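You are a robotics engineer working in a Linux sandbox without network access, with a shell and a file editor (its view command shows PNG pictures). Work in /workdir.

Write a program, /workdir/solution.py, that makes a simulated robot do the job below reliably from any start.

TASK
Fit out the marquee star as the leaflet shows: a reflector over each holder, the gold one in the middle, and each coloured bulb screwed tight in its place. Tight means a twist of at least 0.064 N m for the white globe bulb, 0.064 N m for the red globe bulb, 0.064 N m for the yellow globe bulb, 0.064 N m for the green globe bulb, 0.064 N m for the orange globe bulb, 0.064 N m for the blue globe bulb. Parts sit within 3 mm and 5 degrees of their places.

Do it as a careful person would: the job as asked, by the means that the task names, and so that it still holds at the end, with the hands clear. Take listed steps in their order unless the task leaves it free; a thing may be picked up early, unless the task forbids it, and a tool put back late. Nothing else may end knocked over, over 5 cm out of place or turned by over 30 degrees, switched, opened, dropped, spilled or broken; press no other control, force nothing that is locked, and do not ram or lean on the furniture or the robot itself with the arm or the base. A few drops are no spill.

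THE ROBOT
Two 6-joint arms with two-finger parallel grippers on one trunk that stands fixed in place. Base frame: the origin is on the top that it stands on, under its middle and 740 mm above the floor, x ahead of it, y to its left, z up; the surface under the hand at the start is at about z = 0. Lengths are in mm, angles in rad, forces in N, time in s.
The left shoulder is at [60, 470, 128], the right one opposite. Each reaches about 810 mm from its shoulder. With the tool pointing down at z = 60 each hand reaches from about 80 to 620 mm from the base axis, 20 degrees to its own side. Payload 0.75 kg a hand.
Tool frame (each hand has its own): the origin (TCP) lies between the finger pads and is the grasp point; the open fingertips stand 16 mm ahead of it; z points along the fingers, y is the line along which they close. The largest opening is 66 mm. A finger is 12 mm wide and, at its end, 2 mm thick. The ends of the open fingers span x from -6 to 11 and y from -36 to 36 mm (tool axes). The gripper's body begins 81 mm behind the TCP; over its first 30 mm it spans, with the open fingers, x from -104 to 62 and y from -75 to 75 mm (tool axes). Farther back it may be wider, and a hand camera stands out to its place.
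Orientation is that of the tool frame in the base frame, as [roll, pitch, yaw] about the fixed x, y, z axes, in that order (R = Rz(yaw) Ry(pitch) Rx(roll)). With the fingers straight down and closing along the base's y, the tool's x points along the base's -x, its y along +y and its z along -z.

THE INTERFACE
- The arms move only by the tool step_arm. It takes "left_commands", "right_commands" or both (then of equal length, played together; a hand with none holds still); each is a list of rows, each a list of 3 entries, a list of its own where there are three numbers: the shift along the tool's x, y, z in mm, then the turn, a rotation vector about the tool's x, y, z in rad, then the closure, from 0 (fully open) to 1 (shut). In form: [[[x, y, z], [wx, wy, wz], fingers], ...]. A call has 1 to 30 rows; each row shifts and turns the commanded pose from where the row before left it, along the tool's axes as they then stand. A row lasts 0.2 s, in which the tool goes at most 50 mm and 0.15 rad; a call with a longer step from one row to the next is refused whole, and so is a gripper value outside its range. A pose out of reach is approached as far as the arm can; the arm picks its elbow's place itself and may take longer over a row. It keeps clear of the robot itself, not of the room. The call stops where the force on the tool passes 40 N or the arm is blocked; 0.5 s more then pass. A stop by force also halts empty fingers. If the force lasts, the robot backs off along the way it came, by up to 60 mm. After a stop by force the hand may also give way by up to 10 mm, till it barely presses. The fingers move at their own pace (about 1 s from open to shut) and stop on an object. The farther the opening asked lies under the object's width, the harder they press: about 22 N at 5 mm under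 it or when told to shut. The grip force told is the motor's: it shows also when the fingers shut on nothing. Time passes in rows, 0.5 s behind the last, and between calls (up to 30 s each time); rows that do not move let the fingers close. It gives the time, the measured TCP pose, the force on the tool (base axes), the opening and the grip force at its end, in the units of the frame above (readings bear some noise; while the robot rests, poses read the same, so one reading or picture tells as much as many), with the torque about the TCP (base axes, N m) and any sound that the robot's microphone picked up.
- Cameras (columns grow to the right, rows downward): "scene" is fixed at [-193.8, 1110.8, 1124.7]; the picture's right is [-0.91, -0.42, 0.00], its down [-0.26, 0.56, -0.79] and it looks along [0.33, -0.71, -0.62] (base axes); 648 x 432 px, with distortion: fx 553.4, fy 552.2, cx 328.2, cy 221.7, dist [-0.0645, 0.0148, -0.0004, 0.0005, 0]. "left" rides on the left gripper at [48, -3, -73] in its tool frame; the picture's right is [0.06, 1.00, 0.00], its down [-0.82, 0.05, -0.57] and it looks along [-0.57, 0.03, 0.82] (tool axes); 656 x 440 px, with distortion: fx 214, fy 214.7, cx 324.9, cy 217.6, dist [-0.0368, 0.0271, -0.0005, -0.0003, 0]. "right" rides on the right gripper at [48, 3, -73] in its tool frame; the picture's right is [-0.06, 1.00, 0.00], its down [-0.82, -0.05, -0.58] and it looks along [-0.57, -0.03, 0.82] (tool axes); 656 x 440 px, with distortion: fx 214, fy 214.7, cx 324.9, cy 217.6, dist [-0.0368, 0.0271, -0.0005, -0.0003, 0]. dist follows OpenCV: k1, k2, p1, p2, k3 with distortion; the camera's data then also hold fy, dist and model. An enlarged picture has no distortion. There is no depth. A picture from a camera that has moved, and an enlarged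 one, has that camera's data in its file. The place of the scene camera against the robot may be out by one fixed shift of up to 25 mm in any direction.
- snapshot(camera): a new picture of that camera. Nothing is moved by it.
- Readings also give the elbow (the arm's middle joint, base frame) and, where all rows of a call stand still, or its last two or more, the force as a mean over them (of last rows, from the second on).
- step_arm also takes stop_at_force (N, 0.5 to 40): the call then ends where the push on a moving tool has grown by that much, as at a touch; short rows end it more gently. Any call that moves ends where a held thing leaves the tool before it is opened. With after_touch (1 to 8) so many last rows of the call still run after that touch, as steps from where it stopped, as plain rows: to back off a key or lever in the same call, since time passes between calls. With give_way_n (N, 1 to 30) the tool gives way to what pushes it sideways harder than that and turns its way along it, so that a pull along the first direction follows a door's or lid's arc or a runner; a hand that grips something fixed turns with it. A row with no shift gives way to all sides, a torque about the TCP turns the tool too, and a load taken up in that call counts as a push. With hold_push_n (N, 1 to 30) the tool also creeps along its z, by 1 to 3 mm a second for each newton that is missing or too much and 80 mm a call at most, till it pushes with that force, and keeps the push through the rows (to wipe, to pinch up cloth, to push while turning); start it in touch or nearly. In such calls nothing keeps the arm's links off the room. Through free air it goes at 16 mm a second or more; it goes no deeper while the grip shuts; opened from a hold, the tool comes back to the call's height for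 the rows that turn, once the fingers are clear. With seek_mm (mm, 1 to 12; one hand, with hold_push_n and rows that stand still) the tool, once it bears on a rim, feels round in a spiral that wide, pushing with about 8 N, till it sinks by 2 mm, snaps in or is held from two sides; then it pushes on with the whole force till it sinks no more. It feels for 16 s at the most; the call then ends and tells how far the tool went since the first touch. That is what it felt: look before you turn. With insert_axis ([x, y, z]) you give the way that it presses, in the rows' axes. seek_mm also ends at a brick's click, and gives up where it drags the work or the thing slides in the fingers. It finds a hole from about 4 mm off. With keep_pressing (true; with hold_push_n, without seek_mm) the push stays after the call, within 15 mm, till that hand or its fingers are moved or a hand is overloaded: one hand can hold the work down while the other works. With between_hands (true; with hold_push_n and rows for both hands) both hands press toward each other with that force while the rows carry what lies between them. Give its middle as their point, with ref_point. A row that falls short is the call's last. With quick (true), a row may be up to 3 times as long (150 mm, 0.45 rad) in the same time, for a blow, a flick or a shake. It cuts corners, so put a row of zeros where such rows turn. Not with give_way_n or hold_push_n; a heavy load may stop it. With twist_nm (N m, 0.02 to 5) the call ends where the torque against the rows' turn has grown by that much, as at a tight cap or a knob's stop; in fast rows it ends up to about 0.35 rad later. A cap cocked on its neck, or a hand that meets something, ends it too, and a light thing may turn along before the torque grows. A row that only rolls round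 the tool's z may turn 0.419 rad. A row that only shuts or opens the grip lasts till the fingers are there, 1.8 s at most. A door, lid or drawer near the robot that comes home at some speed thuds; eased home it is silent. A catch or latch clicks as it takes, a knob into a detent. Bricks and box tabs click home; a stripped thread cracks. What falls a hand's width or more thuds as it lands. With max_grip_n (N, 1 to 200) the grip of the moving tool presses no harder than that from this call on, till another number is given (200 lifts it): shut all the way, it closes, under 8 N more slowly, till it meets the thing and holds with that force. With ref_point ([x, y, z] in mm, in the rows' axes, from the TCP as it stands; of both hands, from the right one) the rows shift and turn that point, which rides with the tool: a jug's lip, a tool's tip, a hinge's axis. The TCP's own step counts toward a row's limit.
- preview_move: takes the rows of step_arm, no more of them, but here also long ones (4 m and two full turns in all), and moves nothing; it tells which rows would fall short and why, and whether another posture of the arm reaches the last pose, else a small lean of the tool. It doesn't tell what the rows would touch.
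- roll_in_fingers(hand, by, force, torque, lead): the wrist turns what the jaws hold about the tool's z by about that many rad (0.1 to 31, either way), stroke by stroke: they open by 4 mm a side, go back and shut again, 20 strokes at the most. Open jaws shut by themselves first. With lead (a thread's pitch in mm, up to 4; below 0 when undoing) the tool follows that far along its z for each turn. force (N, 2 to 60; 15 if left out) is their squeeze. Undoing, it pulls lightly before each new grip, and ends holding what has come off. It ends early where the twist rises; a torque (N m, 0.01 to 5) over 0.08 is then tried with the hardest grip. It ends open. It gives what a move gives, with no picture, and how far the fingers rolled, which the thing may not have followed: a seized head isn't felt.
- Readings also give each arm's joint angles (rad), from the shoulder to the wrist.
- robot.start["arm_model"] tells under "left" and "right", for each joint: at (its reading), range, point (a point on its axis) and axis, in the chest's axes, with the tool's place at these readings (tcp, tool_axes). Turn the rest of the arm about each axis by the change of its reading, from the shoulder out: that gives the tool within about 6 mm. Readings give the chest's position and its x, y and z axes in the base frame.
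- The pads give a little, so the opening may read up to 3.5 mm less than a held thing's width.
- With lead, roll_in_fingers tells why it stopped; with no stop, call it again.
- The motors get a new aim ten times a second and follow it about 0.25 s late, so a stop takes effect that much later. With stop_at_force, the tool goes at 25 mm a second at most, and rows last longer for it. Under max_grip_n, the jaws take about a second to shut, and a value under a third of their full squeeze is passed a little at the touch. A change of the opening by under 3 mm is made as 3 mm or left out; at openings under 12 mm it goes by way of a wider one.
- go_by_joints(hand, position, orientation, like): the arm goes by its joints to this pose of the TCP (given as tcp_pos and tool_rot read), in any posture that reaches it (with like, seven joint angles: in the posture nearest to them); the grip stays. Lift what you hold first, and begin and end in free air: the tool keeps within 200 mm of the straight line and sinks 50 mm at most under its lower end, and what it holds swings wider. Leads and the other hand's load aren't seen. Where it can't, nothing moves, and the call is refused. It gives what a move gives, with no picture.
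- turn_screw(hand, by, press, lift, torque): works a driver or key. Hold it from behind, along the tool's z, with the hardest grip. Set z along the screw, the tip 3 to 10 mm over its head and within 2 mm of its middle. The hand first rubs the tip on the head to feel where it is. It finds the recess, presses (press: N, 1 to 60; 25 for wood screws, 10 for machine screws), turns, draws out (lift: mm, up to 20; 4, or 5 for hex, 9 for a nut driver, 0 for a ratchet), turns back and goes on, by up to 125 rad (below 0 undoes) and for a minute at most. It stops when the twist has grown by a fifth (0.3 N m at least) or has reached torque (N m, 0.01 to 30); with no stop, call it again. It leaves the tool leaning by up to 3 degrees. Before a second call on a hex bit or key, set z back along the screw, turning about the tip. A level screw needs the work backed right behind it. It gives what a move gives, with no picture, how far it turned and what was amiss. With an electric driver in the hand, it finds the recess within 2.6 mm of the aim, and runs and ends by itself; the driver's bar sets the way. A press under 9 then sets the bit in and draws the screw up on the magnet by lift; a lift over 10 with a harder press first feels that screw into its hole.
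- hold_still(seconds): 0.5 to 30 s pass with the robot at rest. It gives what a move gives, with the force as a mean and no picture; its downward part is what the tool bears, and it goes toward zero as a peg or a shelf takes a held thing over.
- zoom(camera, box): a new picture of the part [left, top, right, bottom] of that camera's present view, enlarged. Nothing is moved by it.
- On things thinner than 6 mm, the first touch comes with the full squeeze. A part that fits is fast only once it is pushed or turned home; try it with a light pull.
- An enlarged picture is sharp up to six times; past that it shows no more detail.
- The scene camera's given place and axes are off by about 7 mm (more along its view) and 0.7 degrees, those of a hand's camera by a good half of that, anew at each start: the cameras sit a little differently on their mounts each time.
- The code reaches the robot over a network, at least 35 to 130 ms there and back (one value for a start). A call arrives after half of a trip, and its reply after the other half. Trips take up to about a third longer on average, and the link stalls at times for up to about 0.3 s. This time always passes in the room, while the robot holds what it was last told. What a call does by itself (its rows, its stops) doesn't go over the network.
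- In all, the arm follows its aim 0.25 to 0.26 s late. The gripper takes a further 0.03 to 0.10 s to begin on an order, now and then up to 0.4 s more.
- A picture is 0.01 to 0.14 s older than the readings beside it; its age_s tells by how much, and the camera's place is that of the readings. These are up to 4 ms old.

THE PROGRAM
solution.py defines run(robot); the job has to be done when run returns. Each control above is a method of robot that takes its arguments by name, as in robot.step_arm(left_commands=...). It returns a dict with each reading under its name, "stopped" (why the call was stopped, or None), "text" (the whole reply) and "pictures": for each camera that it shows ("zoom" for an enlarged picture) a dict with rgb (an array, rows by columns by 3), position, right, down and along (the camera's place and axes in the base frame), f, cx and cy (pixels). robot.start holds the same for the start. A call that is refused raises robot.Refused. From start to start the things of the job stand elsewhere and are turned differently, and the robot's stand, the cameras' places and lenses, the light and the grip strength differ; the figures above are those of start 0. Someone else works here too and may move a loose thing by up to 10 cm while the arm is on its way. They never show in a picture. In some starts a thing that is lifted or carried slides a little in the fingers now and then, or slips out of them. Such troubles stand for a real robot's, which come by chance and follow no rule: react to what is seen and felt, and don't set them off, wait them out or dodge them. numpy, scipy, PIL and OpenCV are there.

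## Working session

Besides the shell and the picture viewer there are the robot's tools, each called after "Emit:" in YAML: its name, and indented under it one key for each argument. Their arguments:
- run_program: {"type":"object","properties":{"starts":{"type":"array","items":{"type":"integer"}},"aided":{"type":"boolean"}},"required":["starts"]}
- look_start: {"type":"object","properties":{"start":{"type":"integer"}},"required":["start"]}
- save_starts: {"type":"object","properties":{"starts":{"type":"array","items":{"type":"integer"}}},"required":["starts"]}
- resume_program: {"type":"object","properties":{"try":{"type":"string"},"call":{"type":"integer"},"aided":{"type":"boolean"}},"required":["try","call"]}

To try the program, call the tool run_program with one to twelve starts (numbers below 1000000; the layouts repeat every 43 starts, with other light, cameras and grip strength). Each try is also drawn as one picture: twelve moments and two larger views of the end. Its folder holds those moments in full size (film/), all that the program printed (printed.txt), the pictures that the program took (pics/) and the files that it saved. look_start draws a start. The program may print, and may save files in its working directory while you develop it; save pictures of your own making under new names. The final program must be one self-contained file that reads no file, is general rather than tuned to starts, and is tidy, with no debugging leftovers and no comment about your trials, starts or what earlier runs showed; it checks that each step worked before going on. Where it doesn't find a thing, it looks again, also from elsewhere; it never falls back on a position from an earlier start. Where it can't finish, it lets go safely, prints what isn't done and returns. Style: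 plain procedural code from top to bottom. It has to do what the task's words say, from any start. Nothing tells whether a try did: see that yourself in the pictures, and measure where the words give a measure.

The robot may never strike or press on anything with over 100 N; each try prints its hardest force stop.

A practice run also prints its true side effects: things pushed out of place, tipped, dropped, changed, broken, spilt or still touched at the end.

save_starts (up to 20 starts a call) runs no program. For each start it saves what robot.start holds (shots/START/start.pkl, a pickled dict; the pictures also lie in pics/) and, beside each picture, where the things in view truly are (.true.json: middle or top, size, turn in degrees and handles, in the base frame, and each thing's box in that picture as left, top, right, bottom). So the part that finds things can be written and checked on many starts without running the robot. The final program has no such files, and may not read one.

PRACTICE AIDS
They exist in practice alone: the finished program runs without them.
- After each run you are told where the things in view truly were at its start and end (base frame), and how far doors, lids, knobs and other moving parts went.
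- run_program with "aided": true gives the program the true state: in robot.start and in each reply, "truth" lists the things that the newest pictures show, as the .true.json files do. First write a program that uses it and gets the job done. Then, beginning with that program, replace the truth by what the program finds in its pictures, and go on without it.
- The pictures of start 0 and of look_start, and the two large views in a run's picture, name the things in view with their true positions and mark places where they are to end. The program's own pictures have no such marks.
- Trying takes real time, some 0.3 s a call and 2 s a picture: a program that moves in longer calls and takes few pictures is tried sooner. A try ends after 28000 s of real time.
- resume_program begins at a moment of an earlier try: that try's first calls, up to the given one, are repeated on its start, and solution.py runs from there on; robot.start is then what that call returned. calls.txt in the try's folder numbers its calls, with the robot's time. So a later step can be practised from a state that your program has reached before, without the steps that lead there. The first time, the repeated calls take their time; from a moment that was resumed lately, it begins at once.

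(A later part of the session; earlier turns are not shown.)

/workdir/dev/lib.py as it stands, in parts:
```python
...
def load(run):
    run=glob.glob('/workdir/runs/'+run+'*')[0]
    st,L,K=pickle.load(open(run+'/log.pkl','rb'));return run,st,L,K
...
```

```bash
cd /workdir; cat src/b_camera.py; sed -n 150,300p src/c_things.py
```

```text
# ---------------------------------------------------------------- pictures and edges

# The three edges that outline a finger, as corners in the tool frame with the gripper open.
FINGER = np.array([[13.45, 47.35, -11.2], [8.4, 33.26, 16.7], [-1.6, 33.0, 15.7], [-20.27, 38.22, -35.2]])


def as_picture(data, hand, zoom=1.0):
    arm = arms[hand]
    return {'hand': hand, 'q': arm['q'], 'width': arm['width'], 'zoom': zoom,
            'rgb': cv2.GaussianBlur(data['rgb'].astype(np.float32), (0, 0), 0.6 + 0.1 * zoom) + 1,
            'f': np.array([data['f'], data.get('fy', data['f'])]), 'centre': np.array([data['cx'], data['cy']]) - 0.5,
            'dist': np.array(data.get('dist', np.zeros(5)), float), 'pose': true_pose(hand) @ arm['mount']}


def snap(robot, hand):
    return as_picture(robot.snapshot(camera=hand)['pictures'][hand], hand)


def enlarge(robot, picture, point, radius):
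    """An enlarged picture of what lies within radius of a point of the picture just taken."""
    height, width = picture['rgb'].shape[:2]
    middle = np.nan_to_num(project(picture, point))
    half = np.clip(radius * picture['f'][0] / norm(point - picture['pose'][:3, 3]), 45, 160) * np.array([1.48, 1])
    middle = np.clip(middle, half, [width, height] - half)
    box = np.r_[middle - half, middle + half].round().astype(int).tolist()
    data = robot.zoom(camera=picture['hand'], box=box)['pictures']['zoom']
    return as_picture(data, picture['hand'], data['f'] / picture['f'][0])


def project(picture, points, pose=None):
    """Pixels of points; NaN for those behind the camera or far outside its view."""
    pose = picture['pose'] if pose is None else pose
    local = (points - pose[:3, 3]) @ pose[:3, :3]
    depth = np.where(local[..., 2] > 0.4 * norm(local), local[..., 2], np.nan)
    x, y = local[..., 0] / depth, local[..., 1] / depth
    k1, k2, p1, p2 = picture['dist'][:4]
    r2 = x * x + y * y
    radial = 1 + r2 * (k1 + r2 * k2)
    return np.stack([x * radial + 2 * p1 * x * y + p2 * (r2 + 2 * x * x),
                     y * radial + p1 * (r2 + 2 * y * y) + 2 * p2 * x * y], -1) * picture['f'] + picture['centre']


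def sample(image, pixels):
    flat = np.nan_to_num(pixels, nan=-9).reshape(-1, 2).astype(np.float32)
    padded = np.resize(flat, (len(flat) // 1000 + 1, 1000, 2))
    values = cv2.remap(image, padded, None, cv2.INTER_LINEAR, borderMode=cv2.BORDER_REPLICATE)
    return values.reshape(-1, *image.shape[2:])[:len(flat)].reshape(pixels.shape[:-1] + image.shape[2:])


def finger_corners(width):
    corners = FINGER - Y * (OPEN - min(width, OPEN)) / 2
    return np.array([corners, corners[::-1] * [1, -1, 1]])


def clear_view(picture):
    """A mask of the pixels that the hand's own fingers do not cover."""
    if 'clear' not in picture:
        mask = np.ones(picture['rgb'].shape[:2], np.uint8)
        right, left = project(picture, finger_corners(picture['width']), arms[picture['hand']]['mount'])
        for (far, tip, heel, low), side in ((right, 1), (left[::-1], -1)):
            outline = [far, tip, heel, low + 3 * (low - heel), [side * 9000, 9000], [side * 9000, far[1] - 150]]
            cv2.fillPoly(mask, [np.int32(outline)], 0)
        mask[[0, -1]] = mask[:, [0, -1]] = 0
        picture['clear'] = cv2.erode(mask, np.ones((3, 3), np.uint8), iterations=int(2 + picture['zoom']))
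    return picture['clear']


def in_view(picture, pixels):
    return sample(clear_view(picture), pixels) > 0


def is_white(rgb):
    return (rgb.min(-1) > 0.55 * rgb.max(-1)) & (rgb[..., 1] > 80)


def is_red(rgb):
    return (rgb[..., 0] > 1.6 * rgb[..., 1]) & (rgb[..., 1] < 1.6 * rgb[..., 2]) & (rgb[..., 0] > 35)


def is_wood(rgb):
    return (rgb[..., 0] > 1.45 * rgb[..., 2]) & (rgb[..., 0] < 1.8 * rgb[..., 1]) & (rgb[..., 1] > 1.1 * rgb[..., 2])


def is_mat(rgb):
    return (rgb[..., 0] < 1.5 * rgb[..., 2]) & (rgb[..., 2] < 1.6 * rgb[..., 0]) & (rgb.max(-1) < 160)


# Kinds of edge: from the colours inside and outside and the slope across, its strength and whether it is one.
def star_edge(inner, outer, slope):
    return -slope[..., 1], is_white(inner) & is_red(outer)


def holder_edge(inner, outer, slope):
    return slope[..., 0], (inner.max(-1) < 70) & (outer[..., 0] > 2 * inner[..., 0]) & ~is_red(inner)


def mat_edge(inner, outer, slope):
    return slope[..., 0], is_mat(inner) & is_wood(outer)


def rack_edge(inner, outer, slope):
    return -slope[..., 0], is_wood(inner) & is_mat(outer)


def hole_edge(inner, outer, slope):
    return slope[..., 0], is_wood(outer) & (inner[..., 0] < 0.75 * outer[..., 0])


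def finger_edge(inner, outer, slope):
    return slope.mean(-1), inner.max(-1) < 110


def any_edge(inner, outer, slope):
    return norm(slope) / 1.7, True


def curve_normals(pixels):
    """Outward normals of curves that run counter-clockwise round their inside."""
    along = np.gradient(pixels, axis=-2)
    return unit(np.stack([-along[..., 1], along[..., 0]], -1))


def find_edges(picture, kind, pixels, normals, reach):
    """For each pixel, how far along its normal the edge lies; NaN where there is none."""
    side = int(4 + picture['zoom'])
    count = int(2 * reach) + 1
    steps = np.arange(-count - side, count + side + 1) * 0.5
    places = pixels[:, None] + steps[:, None] * normals[:, None]
    profile = ndimage.gaussian_filter1d(sample(picture['rgb'], places), 1.0, axis=1)
    slope = np.gradient(profile, 0.5, axis=1)[:, side:-side]
    strength, fitting = kind(profile[:, :-2 * side], profile[:, 2 * side:], slope)
    if kind is not finger_edge:
        fitting = fitting & in_view(picture, places[:, side:-side])
    before, here, after = strength[:, :-2], strength[:, 1:-1], strength[:, 2:]
    steps = steps[side + 1:-side - 1]
    peaks = (here > before) & (here >= after) & (here > 2.0) & fitting[:, 1:-1]
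    scores = peaks * np.sqrt(np.abs(here)) * np.exp(-(steps / reach) ** 2)
    best = np.arange(len(pixels)), scores.argmax(1)
    fine = 0.25 * (before - after)[best] / np.minimum((before - 2 * here + after)[best], -1e-6)
    return np.where(scores[best] > 0, steps[best[1]] + fine, np.nan)


def fit_edges(model, mean, cov, reaches, start=None):
    """Moves a model's curves onto the edges in its pictures, held back by a prior.

    model(x) lists (picture, kind of edge, curves in pixels). Returns x, its covariance and,
    per entry, how many points lie on an edge and how many are in view."""
    values, vectors = np.linalg.eigh(cov)
    root = vectors * np.sqrt(np.maximum(values, 1e-14))
    v = np.zeros(len(mean)) if start is None else np.linalg.solve(root, start - mean)

    def all_pixels(entries):
        return np.concatenate([curves.reshape(-1, 2) for _, _, curves in entries])

    for reach in reaches:
        entries = model(mean + root @ v)
        normals = [curve_normals(curves).reshape(-1, 2) for _, _, curves in entries]
        gaps, scales, shown = [], [], []
        for (picture, kind, curves), normal in zip(entries, normals):
            pixels, scale = curves.reshape(-1, 2), picture['zoom'] ** (0.5 if reach < 3 else 1)
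            seen = np.isfinite(normal[:, 0]) & (kind is finger_edge or in_view(picture, pixels))
            gap = np.full(len(pixels), np.nan)
            if seen.any():
                gap[seen] = find_edges(picture, kind, pixels[seen], normal[seen], reach * scale)
            gaps.append(gap)
            scales.append(np.full(len(gap), scale))
            shown.append(seen.sum())
        here, normals, scales = all_pixels(entries), np.concatenate(normals), np.concatenate(scales)
        slopes = np.stack([((all_pixels(model(mean + root @ v + 1e-4 * column)) - here) * normals).sum(1) * 1e4
                           for column in root.T], 1) / scales[:, None]
        gap = np.concatenate(gaps) / scales
        used = np.isfinite(gap) & np.isfinite(slopes).all(1)
        gap, slopes, step = np.where(used, gap, 0), np.where(used[:, None], slopes, 0), np.zeros(len(v))
        for spread in reach * np.array([1.0, 0.5, 0.3, 0.2, 0.2]):
            weights = used / (1 + ((gap - slopes @ step) / spread) ** 2) ** 1.5 / (2 * spread) ** 2
            information = slopes.T @ (slopes * weights[:, None]) + np.eye(len(v))
            step = np.linalg.solve(information, slopes.T @ (weights * gap) - v)
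        v = v + step
    close = np.split(used & (np.abs(gap - slopes @ step) < 0.7), np.cumsum([len(g) for g in gaps])[:-1])
    counts = np.array([[part.sum() for part in close], shown]).T
    return mean + root @ v, root @ np.linalg.inv(information) @ root.T, counts


def calibrate_mount(hand, pictures):
    """Finds where the camera sits on the gripper from the outline of the open fingers."""
    picture = dict(pictures[0], rgb=np.max([p['rgb'] for p in pictures], 0))
    corners = finger_corners(OPEN)
    edges = lines(corners[:, :-1].reshape(-1, 3), corners[:, 1:].reshape(-1, 3), 12, 0.15)
    mount = arms[hand]['mount']
    normals = curve_normals(project(picture, edges, mount))
    shifts = np.mgrid[-14:15, -14:15, -14:15:2].reshape(3, -1).T
    pixels = project(picture, edges[:, ::2] - shifts[:, None, None], mount)
    light = ndimage.gaussian_filter(np.log(picture['rgb'].mean(2) + 15), 1.3)
    contrast = sample(light, pixels + 2 * normals[:, ::2]) - sample(light, pixels - 2 * normals[:, ::2])
    start = np.r_[shifts[np.clip(contrast, -0.3, 0.5).sum((1, 2)).argmax()], 0, 0, 0]

    def moved(x):
        return frame(x[:3]) @ mount @ frame(rotvec=x[3:])

    x, _, counts = fit_edges(lambda x: [(picture, finger_edge, project(picture, edges, moved(x)))], np.zeros(6),
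                             np.diag(np.r_[[6.0] * 3, [0.35 * DEG] * 3] ** 2), (4, 2.5, 1.5, 1.5), start)
    arms[hand]['mount'] = moved(x)
    for picture in pictures:
        picture.pop('clear', None)
    return counts[0, 0] > 0.5 * counts[0, 1]


# ---------------------------------------------------------------- the star and the board

FACE_Z, RIM_Z, HOLDER_Z, MAT_Z, RACK_Z = 36.8, 40.7, 51.7, 11.2, 26.0
HOLDER_RADIUS, RACK_HOLE_RADIUS = 9.8, 6.3

# In the star's frame x points to the hanger. Holder 0 is the middle one, the others run counter-clockwise.
STAR_CORNERS = heading(np.arange(10) * 36 * DEG) * np.array([146.0, 74.0] * 5)[:, None]
HOLDERS = np.vstack([np.zeros(3), heading(np.arange(5) * FIFTH) * 81.8]) + Z * HOLDER_Z
HANGER = X * 158
COLOURS = ('white', 'red', 'yellow', 'green', 'orange', 'blue')
METALS = ('gold',) + ('silver',) * 5

SQUARE = np.array([[1, -1, 0], [1, 1, 0], [-1, 1, 0], [-1, -1, 0]])
BOARD_FROM_STAR = np.array([21.7, 0, 0])
MAT_HALF, RACK_HALF = np.array([154, 364, 0]), np.array([124.7, 16.75, 0])
RACKS = np.array([[0, -214.7, 0], [0, -319.7, 0]])
RACK_HOLES = (RACKS[:, None] + np.outer([-95, 0, 95], X)).reshape(-1, 3) + Z * RACK_Z
CIRCLE, RING = heading(np.linspace(0, 2 * np.pi, 17)), heading(np.linspace(0, 2 * np.pi, 29))

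# The parts: each a dict with kind, colour, pose (its z is the part's axis) and seat, its pose on the star or None.
things = []


def is_seated(thing):
    return thing['kind'] == 'reflector' and thing['seat'] is not None


def placed(part, state=None):
    x, y, yaw = (belief['mean'] if state is None else state)[part]
    return frame([x, y, 0], Z * yaw)


def wall_edges(corners, eye, z_from_inside, z_from_outside, count):
    """The outline of a low wall: its foot or its top, by the side that the camera is on."""
    ends = np.roll(corners, -1, 0)
    inside = np.cross(ends - corners, eye - corners)[:, 2] > 0
    return lines(corners, ends, count) + np.where(inside, z_from_inside, z_from_outside)[:, None, None] * Z


def landmarks(eye, state):
    """The kinds of edge of the star, of its reflectors and of the board, each with its curves."""
    star, board = placed(STAR, state), placed(BOARD, state)
    over_star, over_board = carry(inverse(star), eye), carry(inverse(board), eye)
    away = HOLDERS - over_star
    far_halves = heading(np.arctan2(away[:, 1], away[:, 0])[:, None] + np.linspace(-1.6, 1.6, 13))
    rims = [carry(thing['seat'], RING * radius) for thing in things if is_seated(thing)
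            for radius in (RIM_OUTER, RIM_INNER)]
    racks = [wall_edges(rack + SQUARE * RACK_HALF, over_board, RACK_Z, MAT_Z, 12) for rack in RACKS]
    of_star = ((star_edge, wall_edges(STAR_CORNERS, over_star, FACE_Z, RIM_Z, 16)),
               (holder_edge, HOLDERS[:, None] + HOLDER_RADIUS * far_halves),
               (any_edge, np.reshape(rims, (-1, len(RING), 3))))
    of_board = ((mat_edge, wall_edges(SQUARE * MAT_HALF, over_board, MAT_Z, MAT_Z, 50)),
                (rack_edge, np.concatenate(racks)), (hole_edge, RACK_HOLES[:, None] + RACK_HOLE_RADIUS * CIRCLE))
    for _, curves in of_star:
        curves[unit(over_star - curves)[..., 2] < 0.25] = np.nan
    return ([(kind, carry(star, curves)) for kind, curves in of_star]
            + [(kind, carry(board, curves)) for kind, curves in of_board])


def without_things(picture, hide):
    """The picture with those things masked out as well."""
    mask = clear_view(picture).copy()
    for thing in hide:
        for points in body_of(thing):
            pixels = project(picture, carry(thing['pose'], points))
            if np.isfinite(pixels).all():
                cv2.fillConvexPoly(mask, cv2.convexHull(np.int32(pixels.round())), 0)
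    return dict(picture, clear=mask)


def masked_for(picture):
    """For each kind of landmark, the picture without the things that hide it."""
    bare, over_reflectors = (without_things(picture, [t for t in things if not (keep and is_seated(t))])
                             for keep in (0, 1))
    return [bare, over_reflectors, over_reflectors, bare, bare, bare]


def camera_pose(picture, state=None):
    return true_pose(picture['hand'], picture['q'], state) @ arms[picture['hand']]['mount']


def fit_landmarks(picture, start, star_spread, reaches, kinds=None):
    """The estimate that fits a picture best, searched from a start; and the counts of edge points."""
    hand, masked = picture['hand'], masked_for(picture)[:kinds]
    cov = belief['cov'].copy()
    cov[ARM[hand], ARM[hand]][SLACK, SLACK] += np.diag(SLACK_SPREAD ** 2) * 0.2
    cov[STAR, STAR] += np.diag([star_spread, star_spread, star_spread / 130]) ** 2
    free = np.r_[ARM[hand], STAR, BOARD]
    prior = cov[np.ix_(free, free)]

    def model(x):
        state = belief['mean'].copy()
        state[free] = x
        camera = camera_pose(picture, state)
        return [(shown, kind, project(shown, curves, camera))
                for shown, (kind, curves) in zip(masked, landmarks(camera[:3, 3], state))]

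    rough = fit_edges(lambda x: [entry for entry in model(x) if entry[1] is not any_edge],
                      belief['mean'][free], prior, reaches, start[free])[0] if reaches else start[free]
    x, posterior, counts = fit_edges(model, belief['mean'][free], prior, (2.5, 1.5), rough)
    gain = np.linalg.solve(prior, cov[free]).T
    cov -= gain @ (prior - posterior) @ gain.T
    return {'mean': belief['mean'] + gain @ (x - belief['mean'][free]), 'cov': (cov + cov.T) / 2}, counts


def nudged_star(picture, state):
    """The state with the star shifted and turned a little, to where its edges suit a picture best."""
    camera, masked = camera_pose(picture, state), masked_for(picture)
    shifts, best = spots_round(np.zeros(3), 12, 1.5), (-np.inf,)
    for yaw in np.arange(-4, 5, 2) * DEG:
        turned = state.copy()
        turned[STAR] += Z * yaw
        score = sum(evidence(shown, project(shown, curves + shifts[:, None, None], camera))
                    for shown, (_, curves) in zip(masked[:3], landmarks(camera[:3, 3], turned)))
        turned[STAR] += shifts[score.argmax()]
        best = max(best, (score.max(), turned), key=lambda entry: entry[0])
    return best[1]


def shifted_star(picture, state):
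    """The state with the star wherever in a picture a white star with a red rim fits best."""
    cell, corner = 3.0, np.array([-50.0, -600.0])
    ground = np.dstack([*(np.mgrid[:300, :400] * cell + corner[:, None, None]), np.full((300, 400), FACE_Z)])
    pixels = project(picture, ground, camera_pose(picture, state))
    colours, seen = sample(picture['rgb'], pixels), in_view(picture, pixels)
    white, red = np.float32(is_white(colours) & seen), np.float32(is_red(colours) & seen)
    best = (-np.inf,)
    for yaw in state[STAR][2] + np.arange(-36, 36, 4) * DEG:
        shape = np.zeros((121, 121), np.uint8)
        cv2.fillPoly(shape, [np.int32(carry(turn(Z, yaw), STAR_CORNERS)[:, 1::-1] / cell + 60.5)], 1)
        rim = np.float32(cv2.dilate(shape, np.ones((3, 3), np.uint8), iterations=4) - shape)
        score = cv2.filter2D(white, -1, shape - 2 * rim) + cv2.filter2D(red, -1, rim - shape)
        at = np.unravel_index(score.argmax(), score.shape)
        best = max(best, (score[at], *(np.array(at) * cell + corner), yaw))
    shifted = state.copy()
    shifted[STAR] = best[1:]
    return shifted


def locate(picture):
    """Corrects the estimate by the landmarks in a picture; where the star's do not fit, it may have been pushed."""
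    estimate, counts = fit_landmarks(picture, belief['mean'], 0.1, (9, 4))
    for search, spread, reaches in ((nudged_star, 6, ()), (shifted_star, 40, (20, 10, 5))):
        found, shown = counts[:3].sum(0)
        if shown < 40 or found > 0.6 * shown:
            break
        other, more = fit_landmarks(picture, search(picture, estimate['mean']), spread, reaches)
        if (more[:3, 0].sum() > max(1.3 * found + 12, 0.5 * more[:3, 1].sum())
                and more[:, 0].sum() > counts[:, 0].sum() + 12):
            say('star moved', other['mean'][STAR] - belief['mean'][STAR], counts[:3].ravel(), more[:3].ravel())  # DEV
            estimate, counts = other, more
    belief.update(estimate)
    picture['pose'] = camera_pose(picture)
    return counts  # DEV


def catch_star(picture):
    """Searches a whole picture for the star; tells whether it is there."""
    estimate, counts = fit_landmarks(picture, shifted_star(picture, belief['mean']), 0, (20, 10, 5), kinds=1)
    if counts[0, 0] < max(70, 0.7 * counts[0, 1]):
        return False
    belief.update(estimate)
    picture['pose'] = camera_pose(picture)
    return True


def expect_board():
    """Looks for the board under the star from now on."""
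    belief['mean'][BOARD] = belief['mean'][STAR] + placed(STAR)[:3, :3] @ BOARD_FROM_STAR
    belief['cov'][BOARD] = belief['cov'][STAR]
    belief['cov'][:, BOARD] = belief['cov'][:, STAR]
    belief['cov'][BOARD, BOARD] += np.diag([10, 10, 0.03]) ** 2


def find_hanger(picture):
    """Turns the star's frame to the point with the hanger's black mark; tells whether mark and board both show."""
    spots = np.array([[r, side, FACE_Z] for r in (104, 108, 120, 124, 128, 132) for side in (-1.5, 1.5)])
    pixels = project(picture, np.array([carry(placed(STAR) @ turn(Z, k * FIFTH), spots) for k in range(5)]))
    light = np.log(sample(picture['rgb'], pixels)[..., 1])
    contrast = (light[:, :4].mean(1) - light[:, 4:].mean(1)) * in_view(picture, pixels).all(1)
    say('hanger contrast', contrast)  # DEV
    if contrast.max() < 0.4:
        return False
    before = {name: value.copy() for name, value in belief.items()}
    belief['mean'][STAR][2] += contrast.argmax() * FIFTH
    expect_board()
    found, shown = fit_landmarks(picture, belief['mean'], 0.1, (20, 9, 4))[1][3:].sum(0)
    say('board', found, shown)  # DEV
    if found < 0.15 * shown:
        belief.update(before)
    return found >= 0.15 * shown


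def doubt_star(shift):
    """Allows for the star having been pushed along by about so many mm."""
    belief['cov'][STAR, STAR] += np.diag([shift, shift, shift / 150]) ** 2
# Per bulb colour: the range of hue (degrees) and of saturation.
TINTS = {'white': (-180, 180, 0.0, 0.36), 'red': (-20, 11, 0.65, 1), 'orange': (13, 30, 0.79, 1),
         'yellow': (35, 65, 0.74, 1), 'green': (85, 175, 0.3, 1), 'blue': (-165, -110, 0.42, 1)}


def has_tint(rgb, colour):
    hsv = cv2.cvtColor(np.float32(rgb).reshape(-1, 1, 3), cv2.COLOR_RGB2HSV).reshape(rgb.shape)
    hue = (hsv[..., 0] + 180) % 360 - 180
    low, high, least, most = TINTS[colour]
    return ((hue > low) & (hue < high) & (hsv[..., 1] >= least) & (hsv[..., 1] <= most)
            & (hsv[..., 2] > (105 if colour == 'white' else 45)))


def tint_at(picture, colour, pixels):
    if colour not in picture:
        picture[colour] = np.float32(has_tint(picture['rgb'], colour))
    return sample(picture[colour], pixels)


def tinted_share(picture, colour, centres, scales):
    """For each centre: the share of rings, scaled from a globe's outline, with that colour; and the share in view."""
    rings = [limbs(centres, picture['pose'][:3, 3], GLOBE * scale, int(16 * scale) + 1)[:, 1:] for scale in scales]
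    pixels = project(picture, np.concatenate(rings, 1))
    seen = in_view(picture, pixels)
    return (tint_at(picture, colour, pixels) * seen).sum(1) / np.maximum(seen.sum(1), 1), seen.mean(1)


def globe_likeness(picture, colour, centres):
    """For each centre: the share of a globe's disc with that colour, less the share of a ring round it."""
    inside, seen = tinted_share(picture, colour, centres, (0.35, 0.8))
    return np.where(seen > 0.5, inside - tinted_share(picture, colour, centres, (1.25,))[0], np.nan)


def spots_round(centre, span, step):
    return np.mgrid[-span:span + 0.1:step, -span:span + 0.1:step, :1].reshape(3, -1).T + centre


def sharp_edges(picture, plane, span):
    """The sights to sharp edges that run round a plane's origin at about a globe's radius, and their weights."""
    radii = np.arange(max(GLOBE - span, 5), GLOBE + span, 0.1)
    points = carry(plane, heading(np.arange(72) * 5 * DEG)[:, None] * radii[:, None])
    pixels = project(picture, points)
    dx, dy = (sample(cv2.Sobel(np.sqrt(picture['rgb']), -1, *order) / 8, pixels) for order in ((1, 0), (0, 1)))
    outwards = unit(np.gradient(pixels, axis=1))
    slope = np.nan_to_num(norm(dx * outwards[..., :1] + dy * outwards[..., 1:]) * in_view(picture, pixels))
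    sharpness = slope - 0.7 * ndimage.uniform_filter1d(slope, 25, axis=1)
    peaks = (slope == ndimage.maximum_filter1d(slope, 7, axis=1)) & (sharpness > 0.04)
    peaks &= sharpness >= np.sort(sharpness * peaks, 1)[:, -5:-4]
    return unit(points[peaks] - picture['pose'][:3, 3]), np.tanh(4 * sharpness[peaks])


def fit_globe(picture, colour, near, span, depth):
    """The centre of a globe near a point, and the share of its outline that was found.

    Any three sights give a cone; the globe fills the one that most of the other sights lie on."""
    eye = picture['pose'][:3, 3]
    plane = frame(near) @ swing(Z, eye - near)
    sights, weights = sharp_edges(picture, plane, span)
    if len(sights) < 10:
        return near, 0
    a, b, c = sights[np.random.default_rng(0).choice(len(sights), (3, 20000), p=weights / weights.sum())]
    axes = unit(np.cross(b - a, c - a))
    cosines = (axes * a).sum(1)
    distances = GLOBE * np.sign(cosines) / np.sqrt(np.maximum(1 - cosines ** 2, 1e-6))
    spots = carry(inverse(plane), eye + axes * distances[:, None])
    close = (norm(spots[:, :2]) < span) & (np.abs(spots[:, 2]) < depth)
    if not close.any():
        return near, 0
    gaps = (sights @ axes[close].T - cosines[close]) * distances[close] ** 2 / GLOBE
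    support = weights @ np.exp(-(gaps / 0.22) ** 2)
    best = np.argsort(-support)[:200]
    spots = spots[close][best]
    start = spots[(support[best] + 8 * np.nan_to_num(globe_likeness(picture, colour, carry(plane, spots)))).argmax()]
    x, _, counts = fit_edges(lambda x: [(picture, any_edge, project(picture, limbs(carry(plane, x[None]), eye)))],
                             start, np.diag([1, 1, 4]) ** 2, (1.2, 1))
    return carry(plane, x), counts[0, 0] / max(counts[0, 1], 24)


def find_globe(picture, colour, near, depth=20, least_tint=0.15):
    """The centre of a globe that is at or close to a point of an enlarged picture; None if it is not there."""
    centre, share = fit_globe(picture, colour, near, 14, depth)
    tinted = tinted_share(picture, colour, centre[None], (0.35, 0.8))[0]
    return centre if share > 0.45 and tinted >= least_tint else None


def search_globe(pictures, colour, near, span=32):
    """The centre of a globe of that colour near a point, from a picture and its enlargement; None if there is none."""
    centres = spots_round(near, span, 2)
    likeness = np.nan_to_num(globe_likeness(pictures[0], colour, centres))
    rough = fit_globe(pictures[1], colour, centres[likeness > likeness.max() - 0.04].mean(0), 16, 45)[0]
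    return find_globe(pictures[1], colour, rough, 30)


def stem_scores(picture, centre, colour, axes):
    """For each axis, about how many mm of the outline of a bulb's collar and bare cap show in a picture."""
    eye = picture['pose'][:3, 3]
    sight, distance = frame(centre) @ swing(Z, eye - centre), norm(eye - centre)
    x, y, z = (axes @ sight[:3, :3]).T
    angles, which = np.unique(np.round(np.arctan2(np.hypot(x, y), z) / DEG) * DEG, return_inverse=True)
    curves = np.array([carry(turn(Y, angle), stem_outline(carry(turn(Y, -angle), Z * distance)))
                       for angle in angles])[which]
    turned = (curves[..., 0] + 1j * curves[..., 1]) * np.exp(1j * np.arctan2(y, x))[:, None, None]
    pixels = project(picture, carry(sight, np.stack([turned.real, turned.imag, curves[..., 2]], -1)))
    scale = picture['f'][0] / distance
    fit = alignment(fine_grain(picture), pixels) - 0.12
    if colour != 'white':
        fit[:, 3:] -= 1.3 * tint_at(picture, colour, pixels - 0.8 * scale * curve_normals(pixels))[:, 3:]
    return np.nansum(fit * in_view(picture, pixels) * norm(np.gradient(pixels, axis=-2)), (1, 2)) / scale


def search_axis(pictures, centres, colour, axes, doubts=0):
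    """The pose, with one of these axes, of a bulb whose globe each picture shows at its centre; and its score."""
    scores = sum(stem_scores(picture, centre, colour, axes) for picture, centre in zip(pictures, centres))
    best = (scores - doubts).argmax()
    pose = frame(centres[-1]) @ swing(Z, axes[best])
    return fit_thing('bulb', pose, pictures[-1], 0.5, 0.02, (1.5, 1))[0], scores[best]


def axes_between(least, most, spacing=1.5 * DEG):
    """Directions whose tilt from upright lies between two angles."""
    return np.vstack([heading(np.linspace(0, 2 * np.pi, int(2 * np.pi * np.sin(tilt) / spacing) + 1, endpoint=False))
                      * np.sin(tilt) + Z * np.cos(tilt) for tilt in np.arange(least, most, spacing)])
```

```bash
cd /workdir; cat > t83.py <<'E'
import json,glob
ALL={}
for s in range(42):
    T={}
    for f in glob.glob('shots/%d/pics/*.true.json'%s):
        for t in json.load(open(f))['things']:
            T[(t['name'],tuple(t['centre']))]=t
    ALL[s]=list(T.values())
if __name__=='__main__':
  for s,L in ALL.items():
    g=lambda n:[t for t in L if t['name']==n][0]
    le,bo,st=g('marquee star leaflet'),g('black project board'),g('marquee star')
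    far=[(t['name'][:8],t['centre'],t['tilt']) for t in L if ('bulb' in t['name'] or 'refl' in t['name']) and t['centre'][0]>500]
    print(s,le['centre'],le['yaw'],le['size'],bo['centre'][:2],bo['yaw'],far)
E
python3 t83.py; sed -n 1,5p runs/032_start39/calls.txt; ls runs/032_start39/pics | wc -l
```

```text
0 [647.0, -63.0, 133.0] -89.0 [420.0, 193.0, 265.0] [374.0, -47.0] -90.0 [('gold ref', [542.0, 235.0, 16.0], 34), ('orange g', [529.0, -345.0, 31.0], 90)]
1 [644.0, -47.0, 133.0] -90.0 [420.0, 193.0, 265.0] [374.0, -47.0] -90.0 []
2 [649.0, -18.0, 133.0] -89.0 [420.0, 193.0, 265.0] [374.0, -47.0] -90.0 [('yellow g', [525.0, -354.0, 30.0], 90)]
3 [644.0, -47.0, 133.0] -90.0 [420.0, 193.0, 265.0] [374.0, -47.0] -90.0 [('silver r', [543.0, 288.0, 16.0], 32)]
4 [647.0, -35.0, 133.0] -90.0 [420.0, 193.0, 265.0] [374.0, -47.0] -90.0 [('yellow g', [521.0, -388.0, 30.0], 90), ('green gl', [511.0, -262.0, 33.0], 99)]
5 [644.0, -47.0, 133.0] -90.0 [420.0, 193.0, 265.0] [374.0, -47.0] -90.0 [('silver r', [540.0, 308.0, 17.0], 43), ('yellow g', [512.0, -300.0, 31.0], 90)]
6 [594.0, -47.0, 133.0] -90.0 [420.0, 193.0, 265.0] [324.0, -47.0] -90.0 []
7 [644.0, -47.0, 133.0] -90.0 [420.0, 193.0, 265.0] [374.0, -47.0] -90.0 [('gold ref', [539.0, 325.0, 15.0], 26)]
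8 [644.0, -47.0, 133.0] -90.0 [420.0, 193.0, 265.0] [374.0, -47.0] -90.0 []
9 [648.0, -61.0, 133.0] -91.0 [420.0, 193.0, 265.0] [374.0, -47.0] -90.0 [('silver r', [545.0, 233.0, 15.0], 27), ('yellow g', [511.0, -405.0, 31.0], 90)]
10 [644.0, -47.0, 133.0] -90.0 [420.0, 193.0, 265.0] [374.0, -47.0] -90.0 []
11 [648.0, -58.0, 133.0] -90.0 [420.0, 193.0, 265.0] [374.0, -47.0] -90.0 [('yellow g', [591.0, -366.0, 24.0], 129), ('green gl', [524.0, -250.0, 30.0], 90)]
12 [644.0, -47.0, 133.0] -90.0 [420.0, 193.0, 265.0] [374.0, -47.0] -90.0 [('yellow g', [518.0, -378.0, 31.0], 90)]
13 [644.0, -47.0, 133.0] -90.0 [420.0, 193.0, 265.0] [374.0, -47.0] -90.0 [('silver r', [544.0, 286.0, 15.0], 29), ('yellow g', [511.0, -333.0, 30.0], 90)]
14 [648.0, -65.0, 133.0] -90.0 [420.0, 193.0, 265.0] [374.0, -47.0] -90.0 [('silver r', [542.0, 254.0, 16.0], 34), ('yellow g', [527.0, -402.0, 31.0], 90), ('green gl', [534.0, -212.0, 31.0], 103)]
15 [644.0, -47.0, 133.0] -90.0 [420.0, 193.0, 265.0] [374.0, -47.0] -90.0 [('gold ref', [545.0, 246.0, 15.0], 27), ('yellow g', [511.0, -395.0, 31.0], 92)]
16 [650.0, -48.0, 133.0] -90.0 [420.0, 193.0, 265.0] [374.0, -47.0] -90.0 [('yellow g', [517.0, -367.0, 31.0], 92), ('green gl', [523.0, -254.0, 30.0], 90)]
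17 [648.0, -86.0, 133.0] -91.0 [420.0, 193.0, 265.0] [374.0, -47.0] -90.0 []
18 [644.0, -47.0, 133.0] -90.0 [420.0, 193.0, 265.0] [374.0, -47.0] -90.0 [('yellow g', [518.0, -363.0, 31.0], 92)]
19 [644.0, -47.0, 133.0] -90.0 [420.0, 193.0, 265.0] [374.0, -47.0] -90.0 []
20 [644.0, -47.0, 133.0] -90.0 [420.0, 193.0, 265.0] [374.0, -47.0] -90.0 [('silver r', [544.0, 278.0, 15.0], 29), ('yellow g', [527.0, -390.0, 30.0], 90)]
21 [644.0, -47.0, 133.0] -90.0 [420.0, 193.0, 265.0] [374.0, -47.0] -90.0 [('yellow g', [520.0, -394.0, 35.0], 129)]
22 [644.0, -47.0, 133.0] -90.0 [420.0, 193.0, 265.0] [374.0, -47.0] -90.0 [('yellow g', [521.0, -352.0, 31.0], 90)]
23 [648.0, -8.0, 133.0] -91.0 [420.0, 193.0, 265.0] [374.0, -47.0] -90.0 [('yellow g', [575.0, -348.0, 16.0], 64), ('orange g', [514.0, -299.0, 30.0], 90)]
24 [644.0, -47.0, 133.0] -90.0 [420.0, 193.0, 265.0] [374.0, -47.0] -90.0 [('silver r', [544.0, 286.0, 15.0], 29)]
25 [652.0, -25.0, 133.0] -90.0 [420.0, 193.0, 265.0] [374.0, -47.0] -90.0 [('gold ref', [542.0, 248.0, 16.0], 35)]
26 [649.0, -34.0, 133.0] -89.0 [420.0, 193.0, 265.0] [374.0, -47.0] -90.0 [('silver r', [544.0, 260.0, 15.0], 31), ('yellow g', [515.0, -340.0, 30.0], 90)]
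27 [644.0, -47.0, 133.0] -90.0 [420.0, 193.0, 265.0] [374.0, -47.0] -90.0 [('yellow g', [519.0, -337.0, 31.0], 90)]
28 [644.0, -47.0, 133.0] -90.0 [420.0, 193.0, 265.0] [374.0, -47.0] -90.0 [('gold ref', [542.0, 281.0, 16.0], 35), ('yellow g', [514.0, -401.0, 31.0], 90)]
29 [651.0, -56.0, 133.0] -91.0 [420.0, 193.0, 265.0] [374.0, -47.0] -90.0 [('gold ref', [533.0, 227.0, 20.0], 0), ('orange g', [561.0, -418.0, 17.0], 64)]
30 [644.0, -47.0, 133.0] -90.0 [420.0, 193.0, 265.0] [374.0, -47.0] -90.0 [('silver r', [545.0, 215.0, 15.0], 27), ('yellow g', [506.0, -309.0, 31.0], 90)]
31 [644.0, -47.0, 133.0] -90.0 [420.0, 193.0, 265.0] [374.0, -47.0] -90.0 [('gold ref', [544.0, 278.0, 15.0], 29), ('yellow g', [618.0, -325.0, 17.0], 64)]
32 [644.0, -47.0, 133.0] -90.0 [420.0, 193.0, 265.0] [374.0, -47.0] -90.0 [('yellow g', [527.0, -374.0, 30.0], 90), ('green gl', [523.0, -254.0, 35.0], 129)]
33 [644.0, -47.0, 133.0] -90.0 [420.0, 193.0, 265.0] [374.0, -47.0] -90.0 [('silver r', [545.0, 250.0, 15.0], 27), ('yellow g', [578.0, -279.0, 24.0], 129)]
34 [644.0, -47.0, 133.0] -90.0 [420.0, 193.0, 265.0] [374.0, -47.0] -90.0 [('gold ref', [539.0, 326.0, 15.0], 26), ('silver r', [545.0, 224.0, 15.0], 27)]
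35 [644.0, -47.0, 133.0] -90.0 [420.0, 193.0, 265.0] [374.0, -47.0] -90.0 [('silver r', [540.0, 318.0, 15.0], 29), ('yellow g', [507.0, -427.0, 20.0], 92), ('green gl', [517.0, -262.0, 31.0], 92)]
36 [644.0, -47.0, 133.0] -90.0 [420.0, 193.0, 265.0] [374.0, -47.0] -90.0 [('gold ref', [543.0, 257.0, 15.0], 32), ('yellow g', [510.0, -405.0, 30.0], 90)]
37 [644.0, -47.0, 133.0] -90.0 [420.0, 193.0, 265.0] [374.0, -47.0] -90.0 [('silver r', [543.0, 248.0, 15.0], 32), ('yellow g', [515.0, -352.0, 31.0], 90), ('green gl', [506.0, -195.0, 31.0], 90)]
38 [648.0, -45.0, 133.0] -90.0 [420.0, 193.0, 265.0] [374.0, -47.0] -90.0 [('silver r', [540.0, 265.0, 17.0], 44), ('yellow g', [516.0, -370.0, 30.0], 90)]
39 [644.0, -47.0, 133.0] -90.0 [420.0, 193.0, 265.0] [374.0, -47.0] -90.0 [('silver r', [545.0, 294.0, 15.0], 27)]
40 [644.0, -47.0, 133.0] -90.0 [420.0, 193.0, 265.0] [374.0, -47.0] -90.0 [('yellow g', [675.0, -377.0, 20.0], 90), ('green gl', [505.0, -233.0, 31.0], 90)]
41 [648.0, -7.0, 133.0] -90.0 [420.0, 193.0, 265.0] [374.0, -47.0] -90.0 [('silver r', [532.0, 295.0, 20.0], 0), ('yellow g', [510.0, -331.0, 30.0], 90)]
1 0.8 s go_by_joints
2 1.6 s go_by_joints
3 3.8 s step_arm
4 5.6 s step_arm
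5 7.0 s step_arm
704
```

```bash
cd /workdir; ls runs/032_start39/ runs/032_start39/film; grep -n "go_by" runs/032_start39/calls.txt | tr '\n' ';'; echo; grep -v "step_arm$\|snapshot$\|zoom$\|hold_still$\|go_by_joints$" runs/032_start39/calls.txt | head; ls runs/032_start39/pics | head -20; cat dev/common.py; cat dev/x1.py
```

```text
runs/032_start39/:
calls.txt
film
film.png
pics
printed.txt
solution.py

runs/032_start39/film:
00_0s.png
01_34s.png
02_89s.png
03_130s.png
04_182s.png
05_255s.png
06_393s.png
07_545s.png
08_673s.png
09_787s.png
10_969s.png
11_1109s.png
1:1 0.8 s go_by_joints;2:2 1.6 s go_by_joints;407:407 419.1 s go_by_joints;754:754 810.3 s go_by_joints;
000_left.json
000_left.png
000_right.json
000_right.png
000_scene.json
000_scene.png
007_left.json
007_left.png
009_left.json
009_left.png
012_left.json
012_left.png
015_right.json
015_right.png
018_right.json
018_right.png
020_right.json
020_right.png
024_left.json
024_left.png

def kp(tag,P,*a): keep(tag,[{k:v for k,v in p.items() if k in('hand','q','width','zoom','f','centre','dist','pose','call')} for p in P],{h:arms[h]['mount'] for h in HANDS},belief['mean'].copy(),*a)
_as_picture=as_picture
def as_picture(*a,**k):
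    p=_as_picture(*a,**k);p['call']=len(_LOG)-1;return p
def dev_truth(robot):
    T=robot.start['truth'];s=[t for t in T if t['name']=='marquee star'][0]
    M=placed(STAR)@frame(-(np.array(s['centre'])-[23.6,0,0])*[1,1,0])
    return [(t['name'].split()[0],'bulb' if 'bulb' in t['name'] else 'reflector',carry(M,t['centre']),t['tilt']) for t in T if 'bulb' in t['name'] or 'reflector' in t['name']]
def rep(hand,tag,goal=None,pt=(0,0,0)):
    r=arms[hand]['reply'];say(tag,'tcp',carry(true_pose(hand),pt),'miss',miss(hand,goal,pt) if goal is not None else '','F',np.array(r[hand+'_ft_force']),'T',np.array(r[hand+'_torque']),'w',r[hand+'_grip_width'],r[hand+'_grasp_force'],r.get('sound',''))
def watch(robot,hand,pt,tag,radius=35):
    P=look(robot,hand,pt,radius);kp(tag,P);say('watch',tag,P[1]['call'])
def tru(r,name):
    return [(t['centre'],t['yaw'],t['tilt']) for t in r.get('truth',[]) if t['name'].startswith(name)]
import copy as _copy
def kl(p): keep('look',[{k:v for k,v in p.items() if k in('hand','q','width','zoom','f','centre','dist','pose','call')}],{h:arms[h]['mount'] for h in HANDS},belief['mean'].copy(),belief['cov'].copy(),_copy.deepcopy(things))

ROUNDS = 3
```

View /workdir/runs/032_start39/film.png

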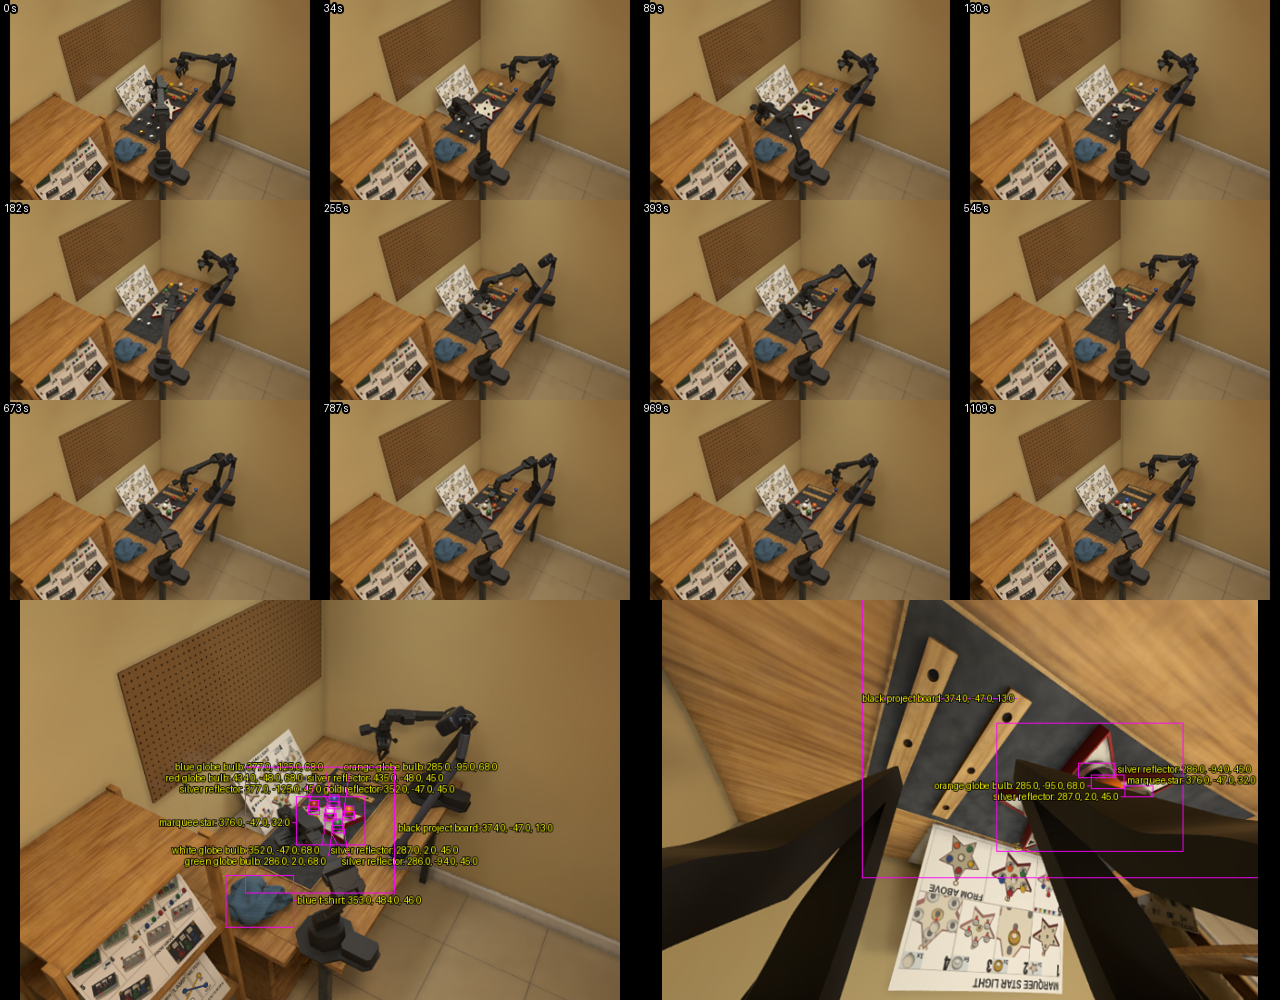

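```bash
cd /workdir; sed -n '385,412p;738,758p' runs/032_start39/calls.txt | tr '\n' ';'; echo; ls runs/032_start39/pics/*.png | sed 's/.*\///' | awk -F_ '($1>380 && $1<425)||($1>735 && $1<775)' | tr '\n' ' '; cat runs/032_start39/pics/007_left.json
```

```text
385 395.0 s step_arm;386 396.0 s step_arm;387 396.8 s step_arm;388 397.6 s step_arm;389 398.4 s step_arm;390 399.5 s hold_still;391 400.6 s hold_still;392 401.4 s step_arm;393 402.5 s hold_still;394 403.6 s hold_still;395 404.6 s step_arm;396 405.7 s hold_still;397 406.8 s hold_still;398 407.6 s step_arm;399 408.7 s hold_still;400 409.8 s hold_still;401 410.8 s step_arm;402 410.9 s snapshot;403 411.1 s zoom;404 412.6 s step_arm;405 415.4 s step_arm;406 418.3 s step_arm;407 419.1 s go_by_joints;408 419.9 s step_arm;409 420.0 s snapshot;410 420.3 s zoom;411 423.5 s step_arm;412 425.8 s step_arm;738 789.0 s step_arm;739 789.1 s snapshot;740 789.4 s zoom;741 791.3 s step_arm;742 791.4 s snapshot;743 792.3 s zoom;744 795.4 s step_arm;745 795.5 s snapshot;746 796.4 s zoom;747 799.7 s step_arm;748 804.8 s step_arm;749 804.9 s snapshot;750 805.2 s zoom;751 806.8 s step_arm;752 807.8 s step_arm;753 809.5 s step_arm;754 810.3 s go_by_joints;755 814.4 s step_arm;756 814.5 s snapshot;757 814.7 s zoom;758 816.6 s step_arm;
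381_right.png 382_zoom.png 384_right.png 385_zoom.png 392_right.png 393_zoom.png 399_right.png 400_zoom.png 409_right.png 410_zoom.png 736_zoom.png 742_right.png 743_zoom.png {"position": [228.6, 248.3, 291.9], "right": [0.289, 0.955, -0.0672], "down": [0.7241, -0.1721, 0.6678], "along": [0.6262, -0.2417, -0.7412], "f": 214.0, "cx": 324.9, "cy": 217.6, "fy": 214.7, "dist": [-0.0368, 0.0271, -0.0005, -0.0003, 0], "model": "radial", "age_s": 0.025}
```

```bash
cd /workdir; python3 - <<'E'
import glob,os,json,cv2,numpy as np
run='runs/032_start39'
calls=[l.split() for l in open(run+'/calls.txt')]
P=[c for c in calls if c[3] in('snapshot','zoom')]
F=sorted((f for f in glob.glob(run+'/pics/*.png') if '/000_' not in f),key=lambda f:int(os.path.basename(f).split('_')[0]))
print(len(P),len(F))
m={int(c[0]):f for c,f in zip(P[::-1],F[::-1])}
sel=[k for k in sorted(m) if 400<k<412 or 741<k<760]
ims=[]
for k in sel:
    d=json.load(open(m[k].replace('.png','.json')));print(k,m[k],d['position'],d['along'])
    im=cv2.resize(cv2.imread(m[k]),(420,282));cv2.putText(im,str(k),(5,25),0,.8,(0,255,255),2);ims.append(im)
while len(ims)%4: ims.append(ims[0]*0)
cv2.imwrite('pics/m.png',np.vstack([np.hstack(ims[i:i+4]) for i in range(0,len(ims),4)]))
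E
```

```text
349 349
402 runs/032_start39/pics/442_right.png [348.9, -98.7, 149.2] [0.0199, 0.6044, -0.7964]
403 runs/032_start39/pics/443_zoom.png [348.9, -98.7, 149.1] [0.0198, 0.6043, -0.7965]
409 runs/032_start39/pics/450_left.png [338.1, 98.6, 193.3] [0.399, -0.5598, -0.7263]
410 runs/032_start39/pics/451_zoom.png [338.1, 98.5, 193.3] [0.3988, -0.5598, -0.7264]
742 runs/032_start39/pics/795_right.png [328.5, -253.5, 174.0] [0.4421, 0.3821, -0.8115]
743 runs/032_start39/pics/796_zoom.png [327.9, -253.9, 173.7] [0.4419, 0.3815, -0.8118]
745 runs/032_start39/pics/798_right.png [349.8, -314.5, 135.8] [0.2017, 0.8203, -0.5352]
746 runs/032_start39/pics/799_zoom.png [349.7, -314.5, 135.7] [0.2027, 0.8203, -0.5349]
749 runs/032_start39/pics/802_right.png [342.1, -198.9, 154.7] [0.3144, -0.3554, -0.8803]
750 runs/032_start39/pics/803_zoom.png [342.2, -198.9, 154.8] [0.3144, -0.3556, -0.8802]
756 runs/032_start39/pics/809_right.png [386.8, -106.2, 188.1] [0.4458, 0.5504, -0.7059]
757 runs/032_start39/pics/810_zoom.png [386.9, -106.2, 188.1] [0.4456, 0.5507, -0.7057]
759 runs/032_start39/pics/812_right.png [329.6, -256.5, 176.1] [0.4451, 0.3869, -0.8075]
```

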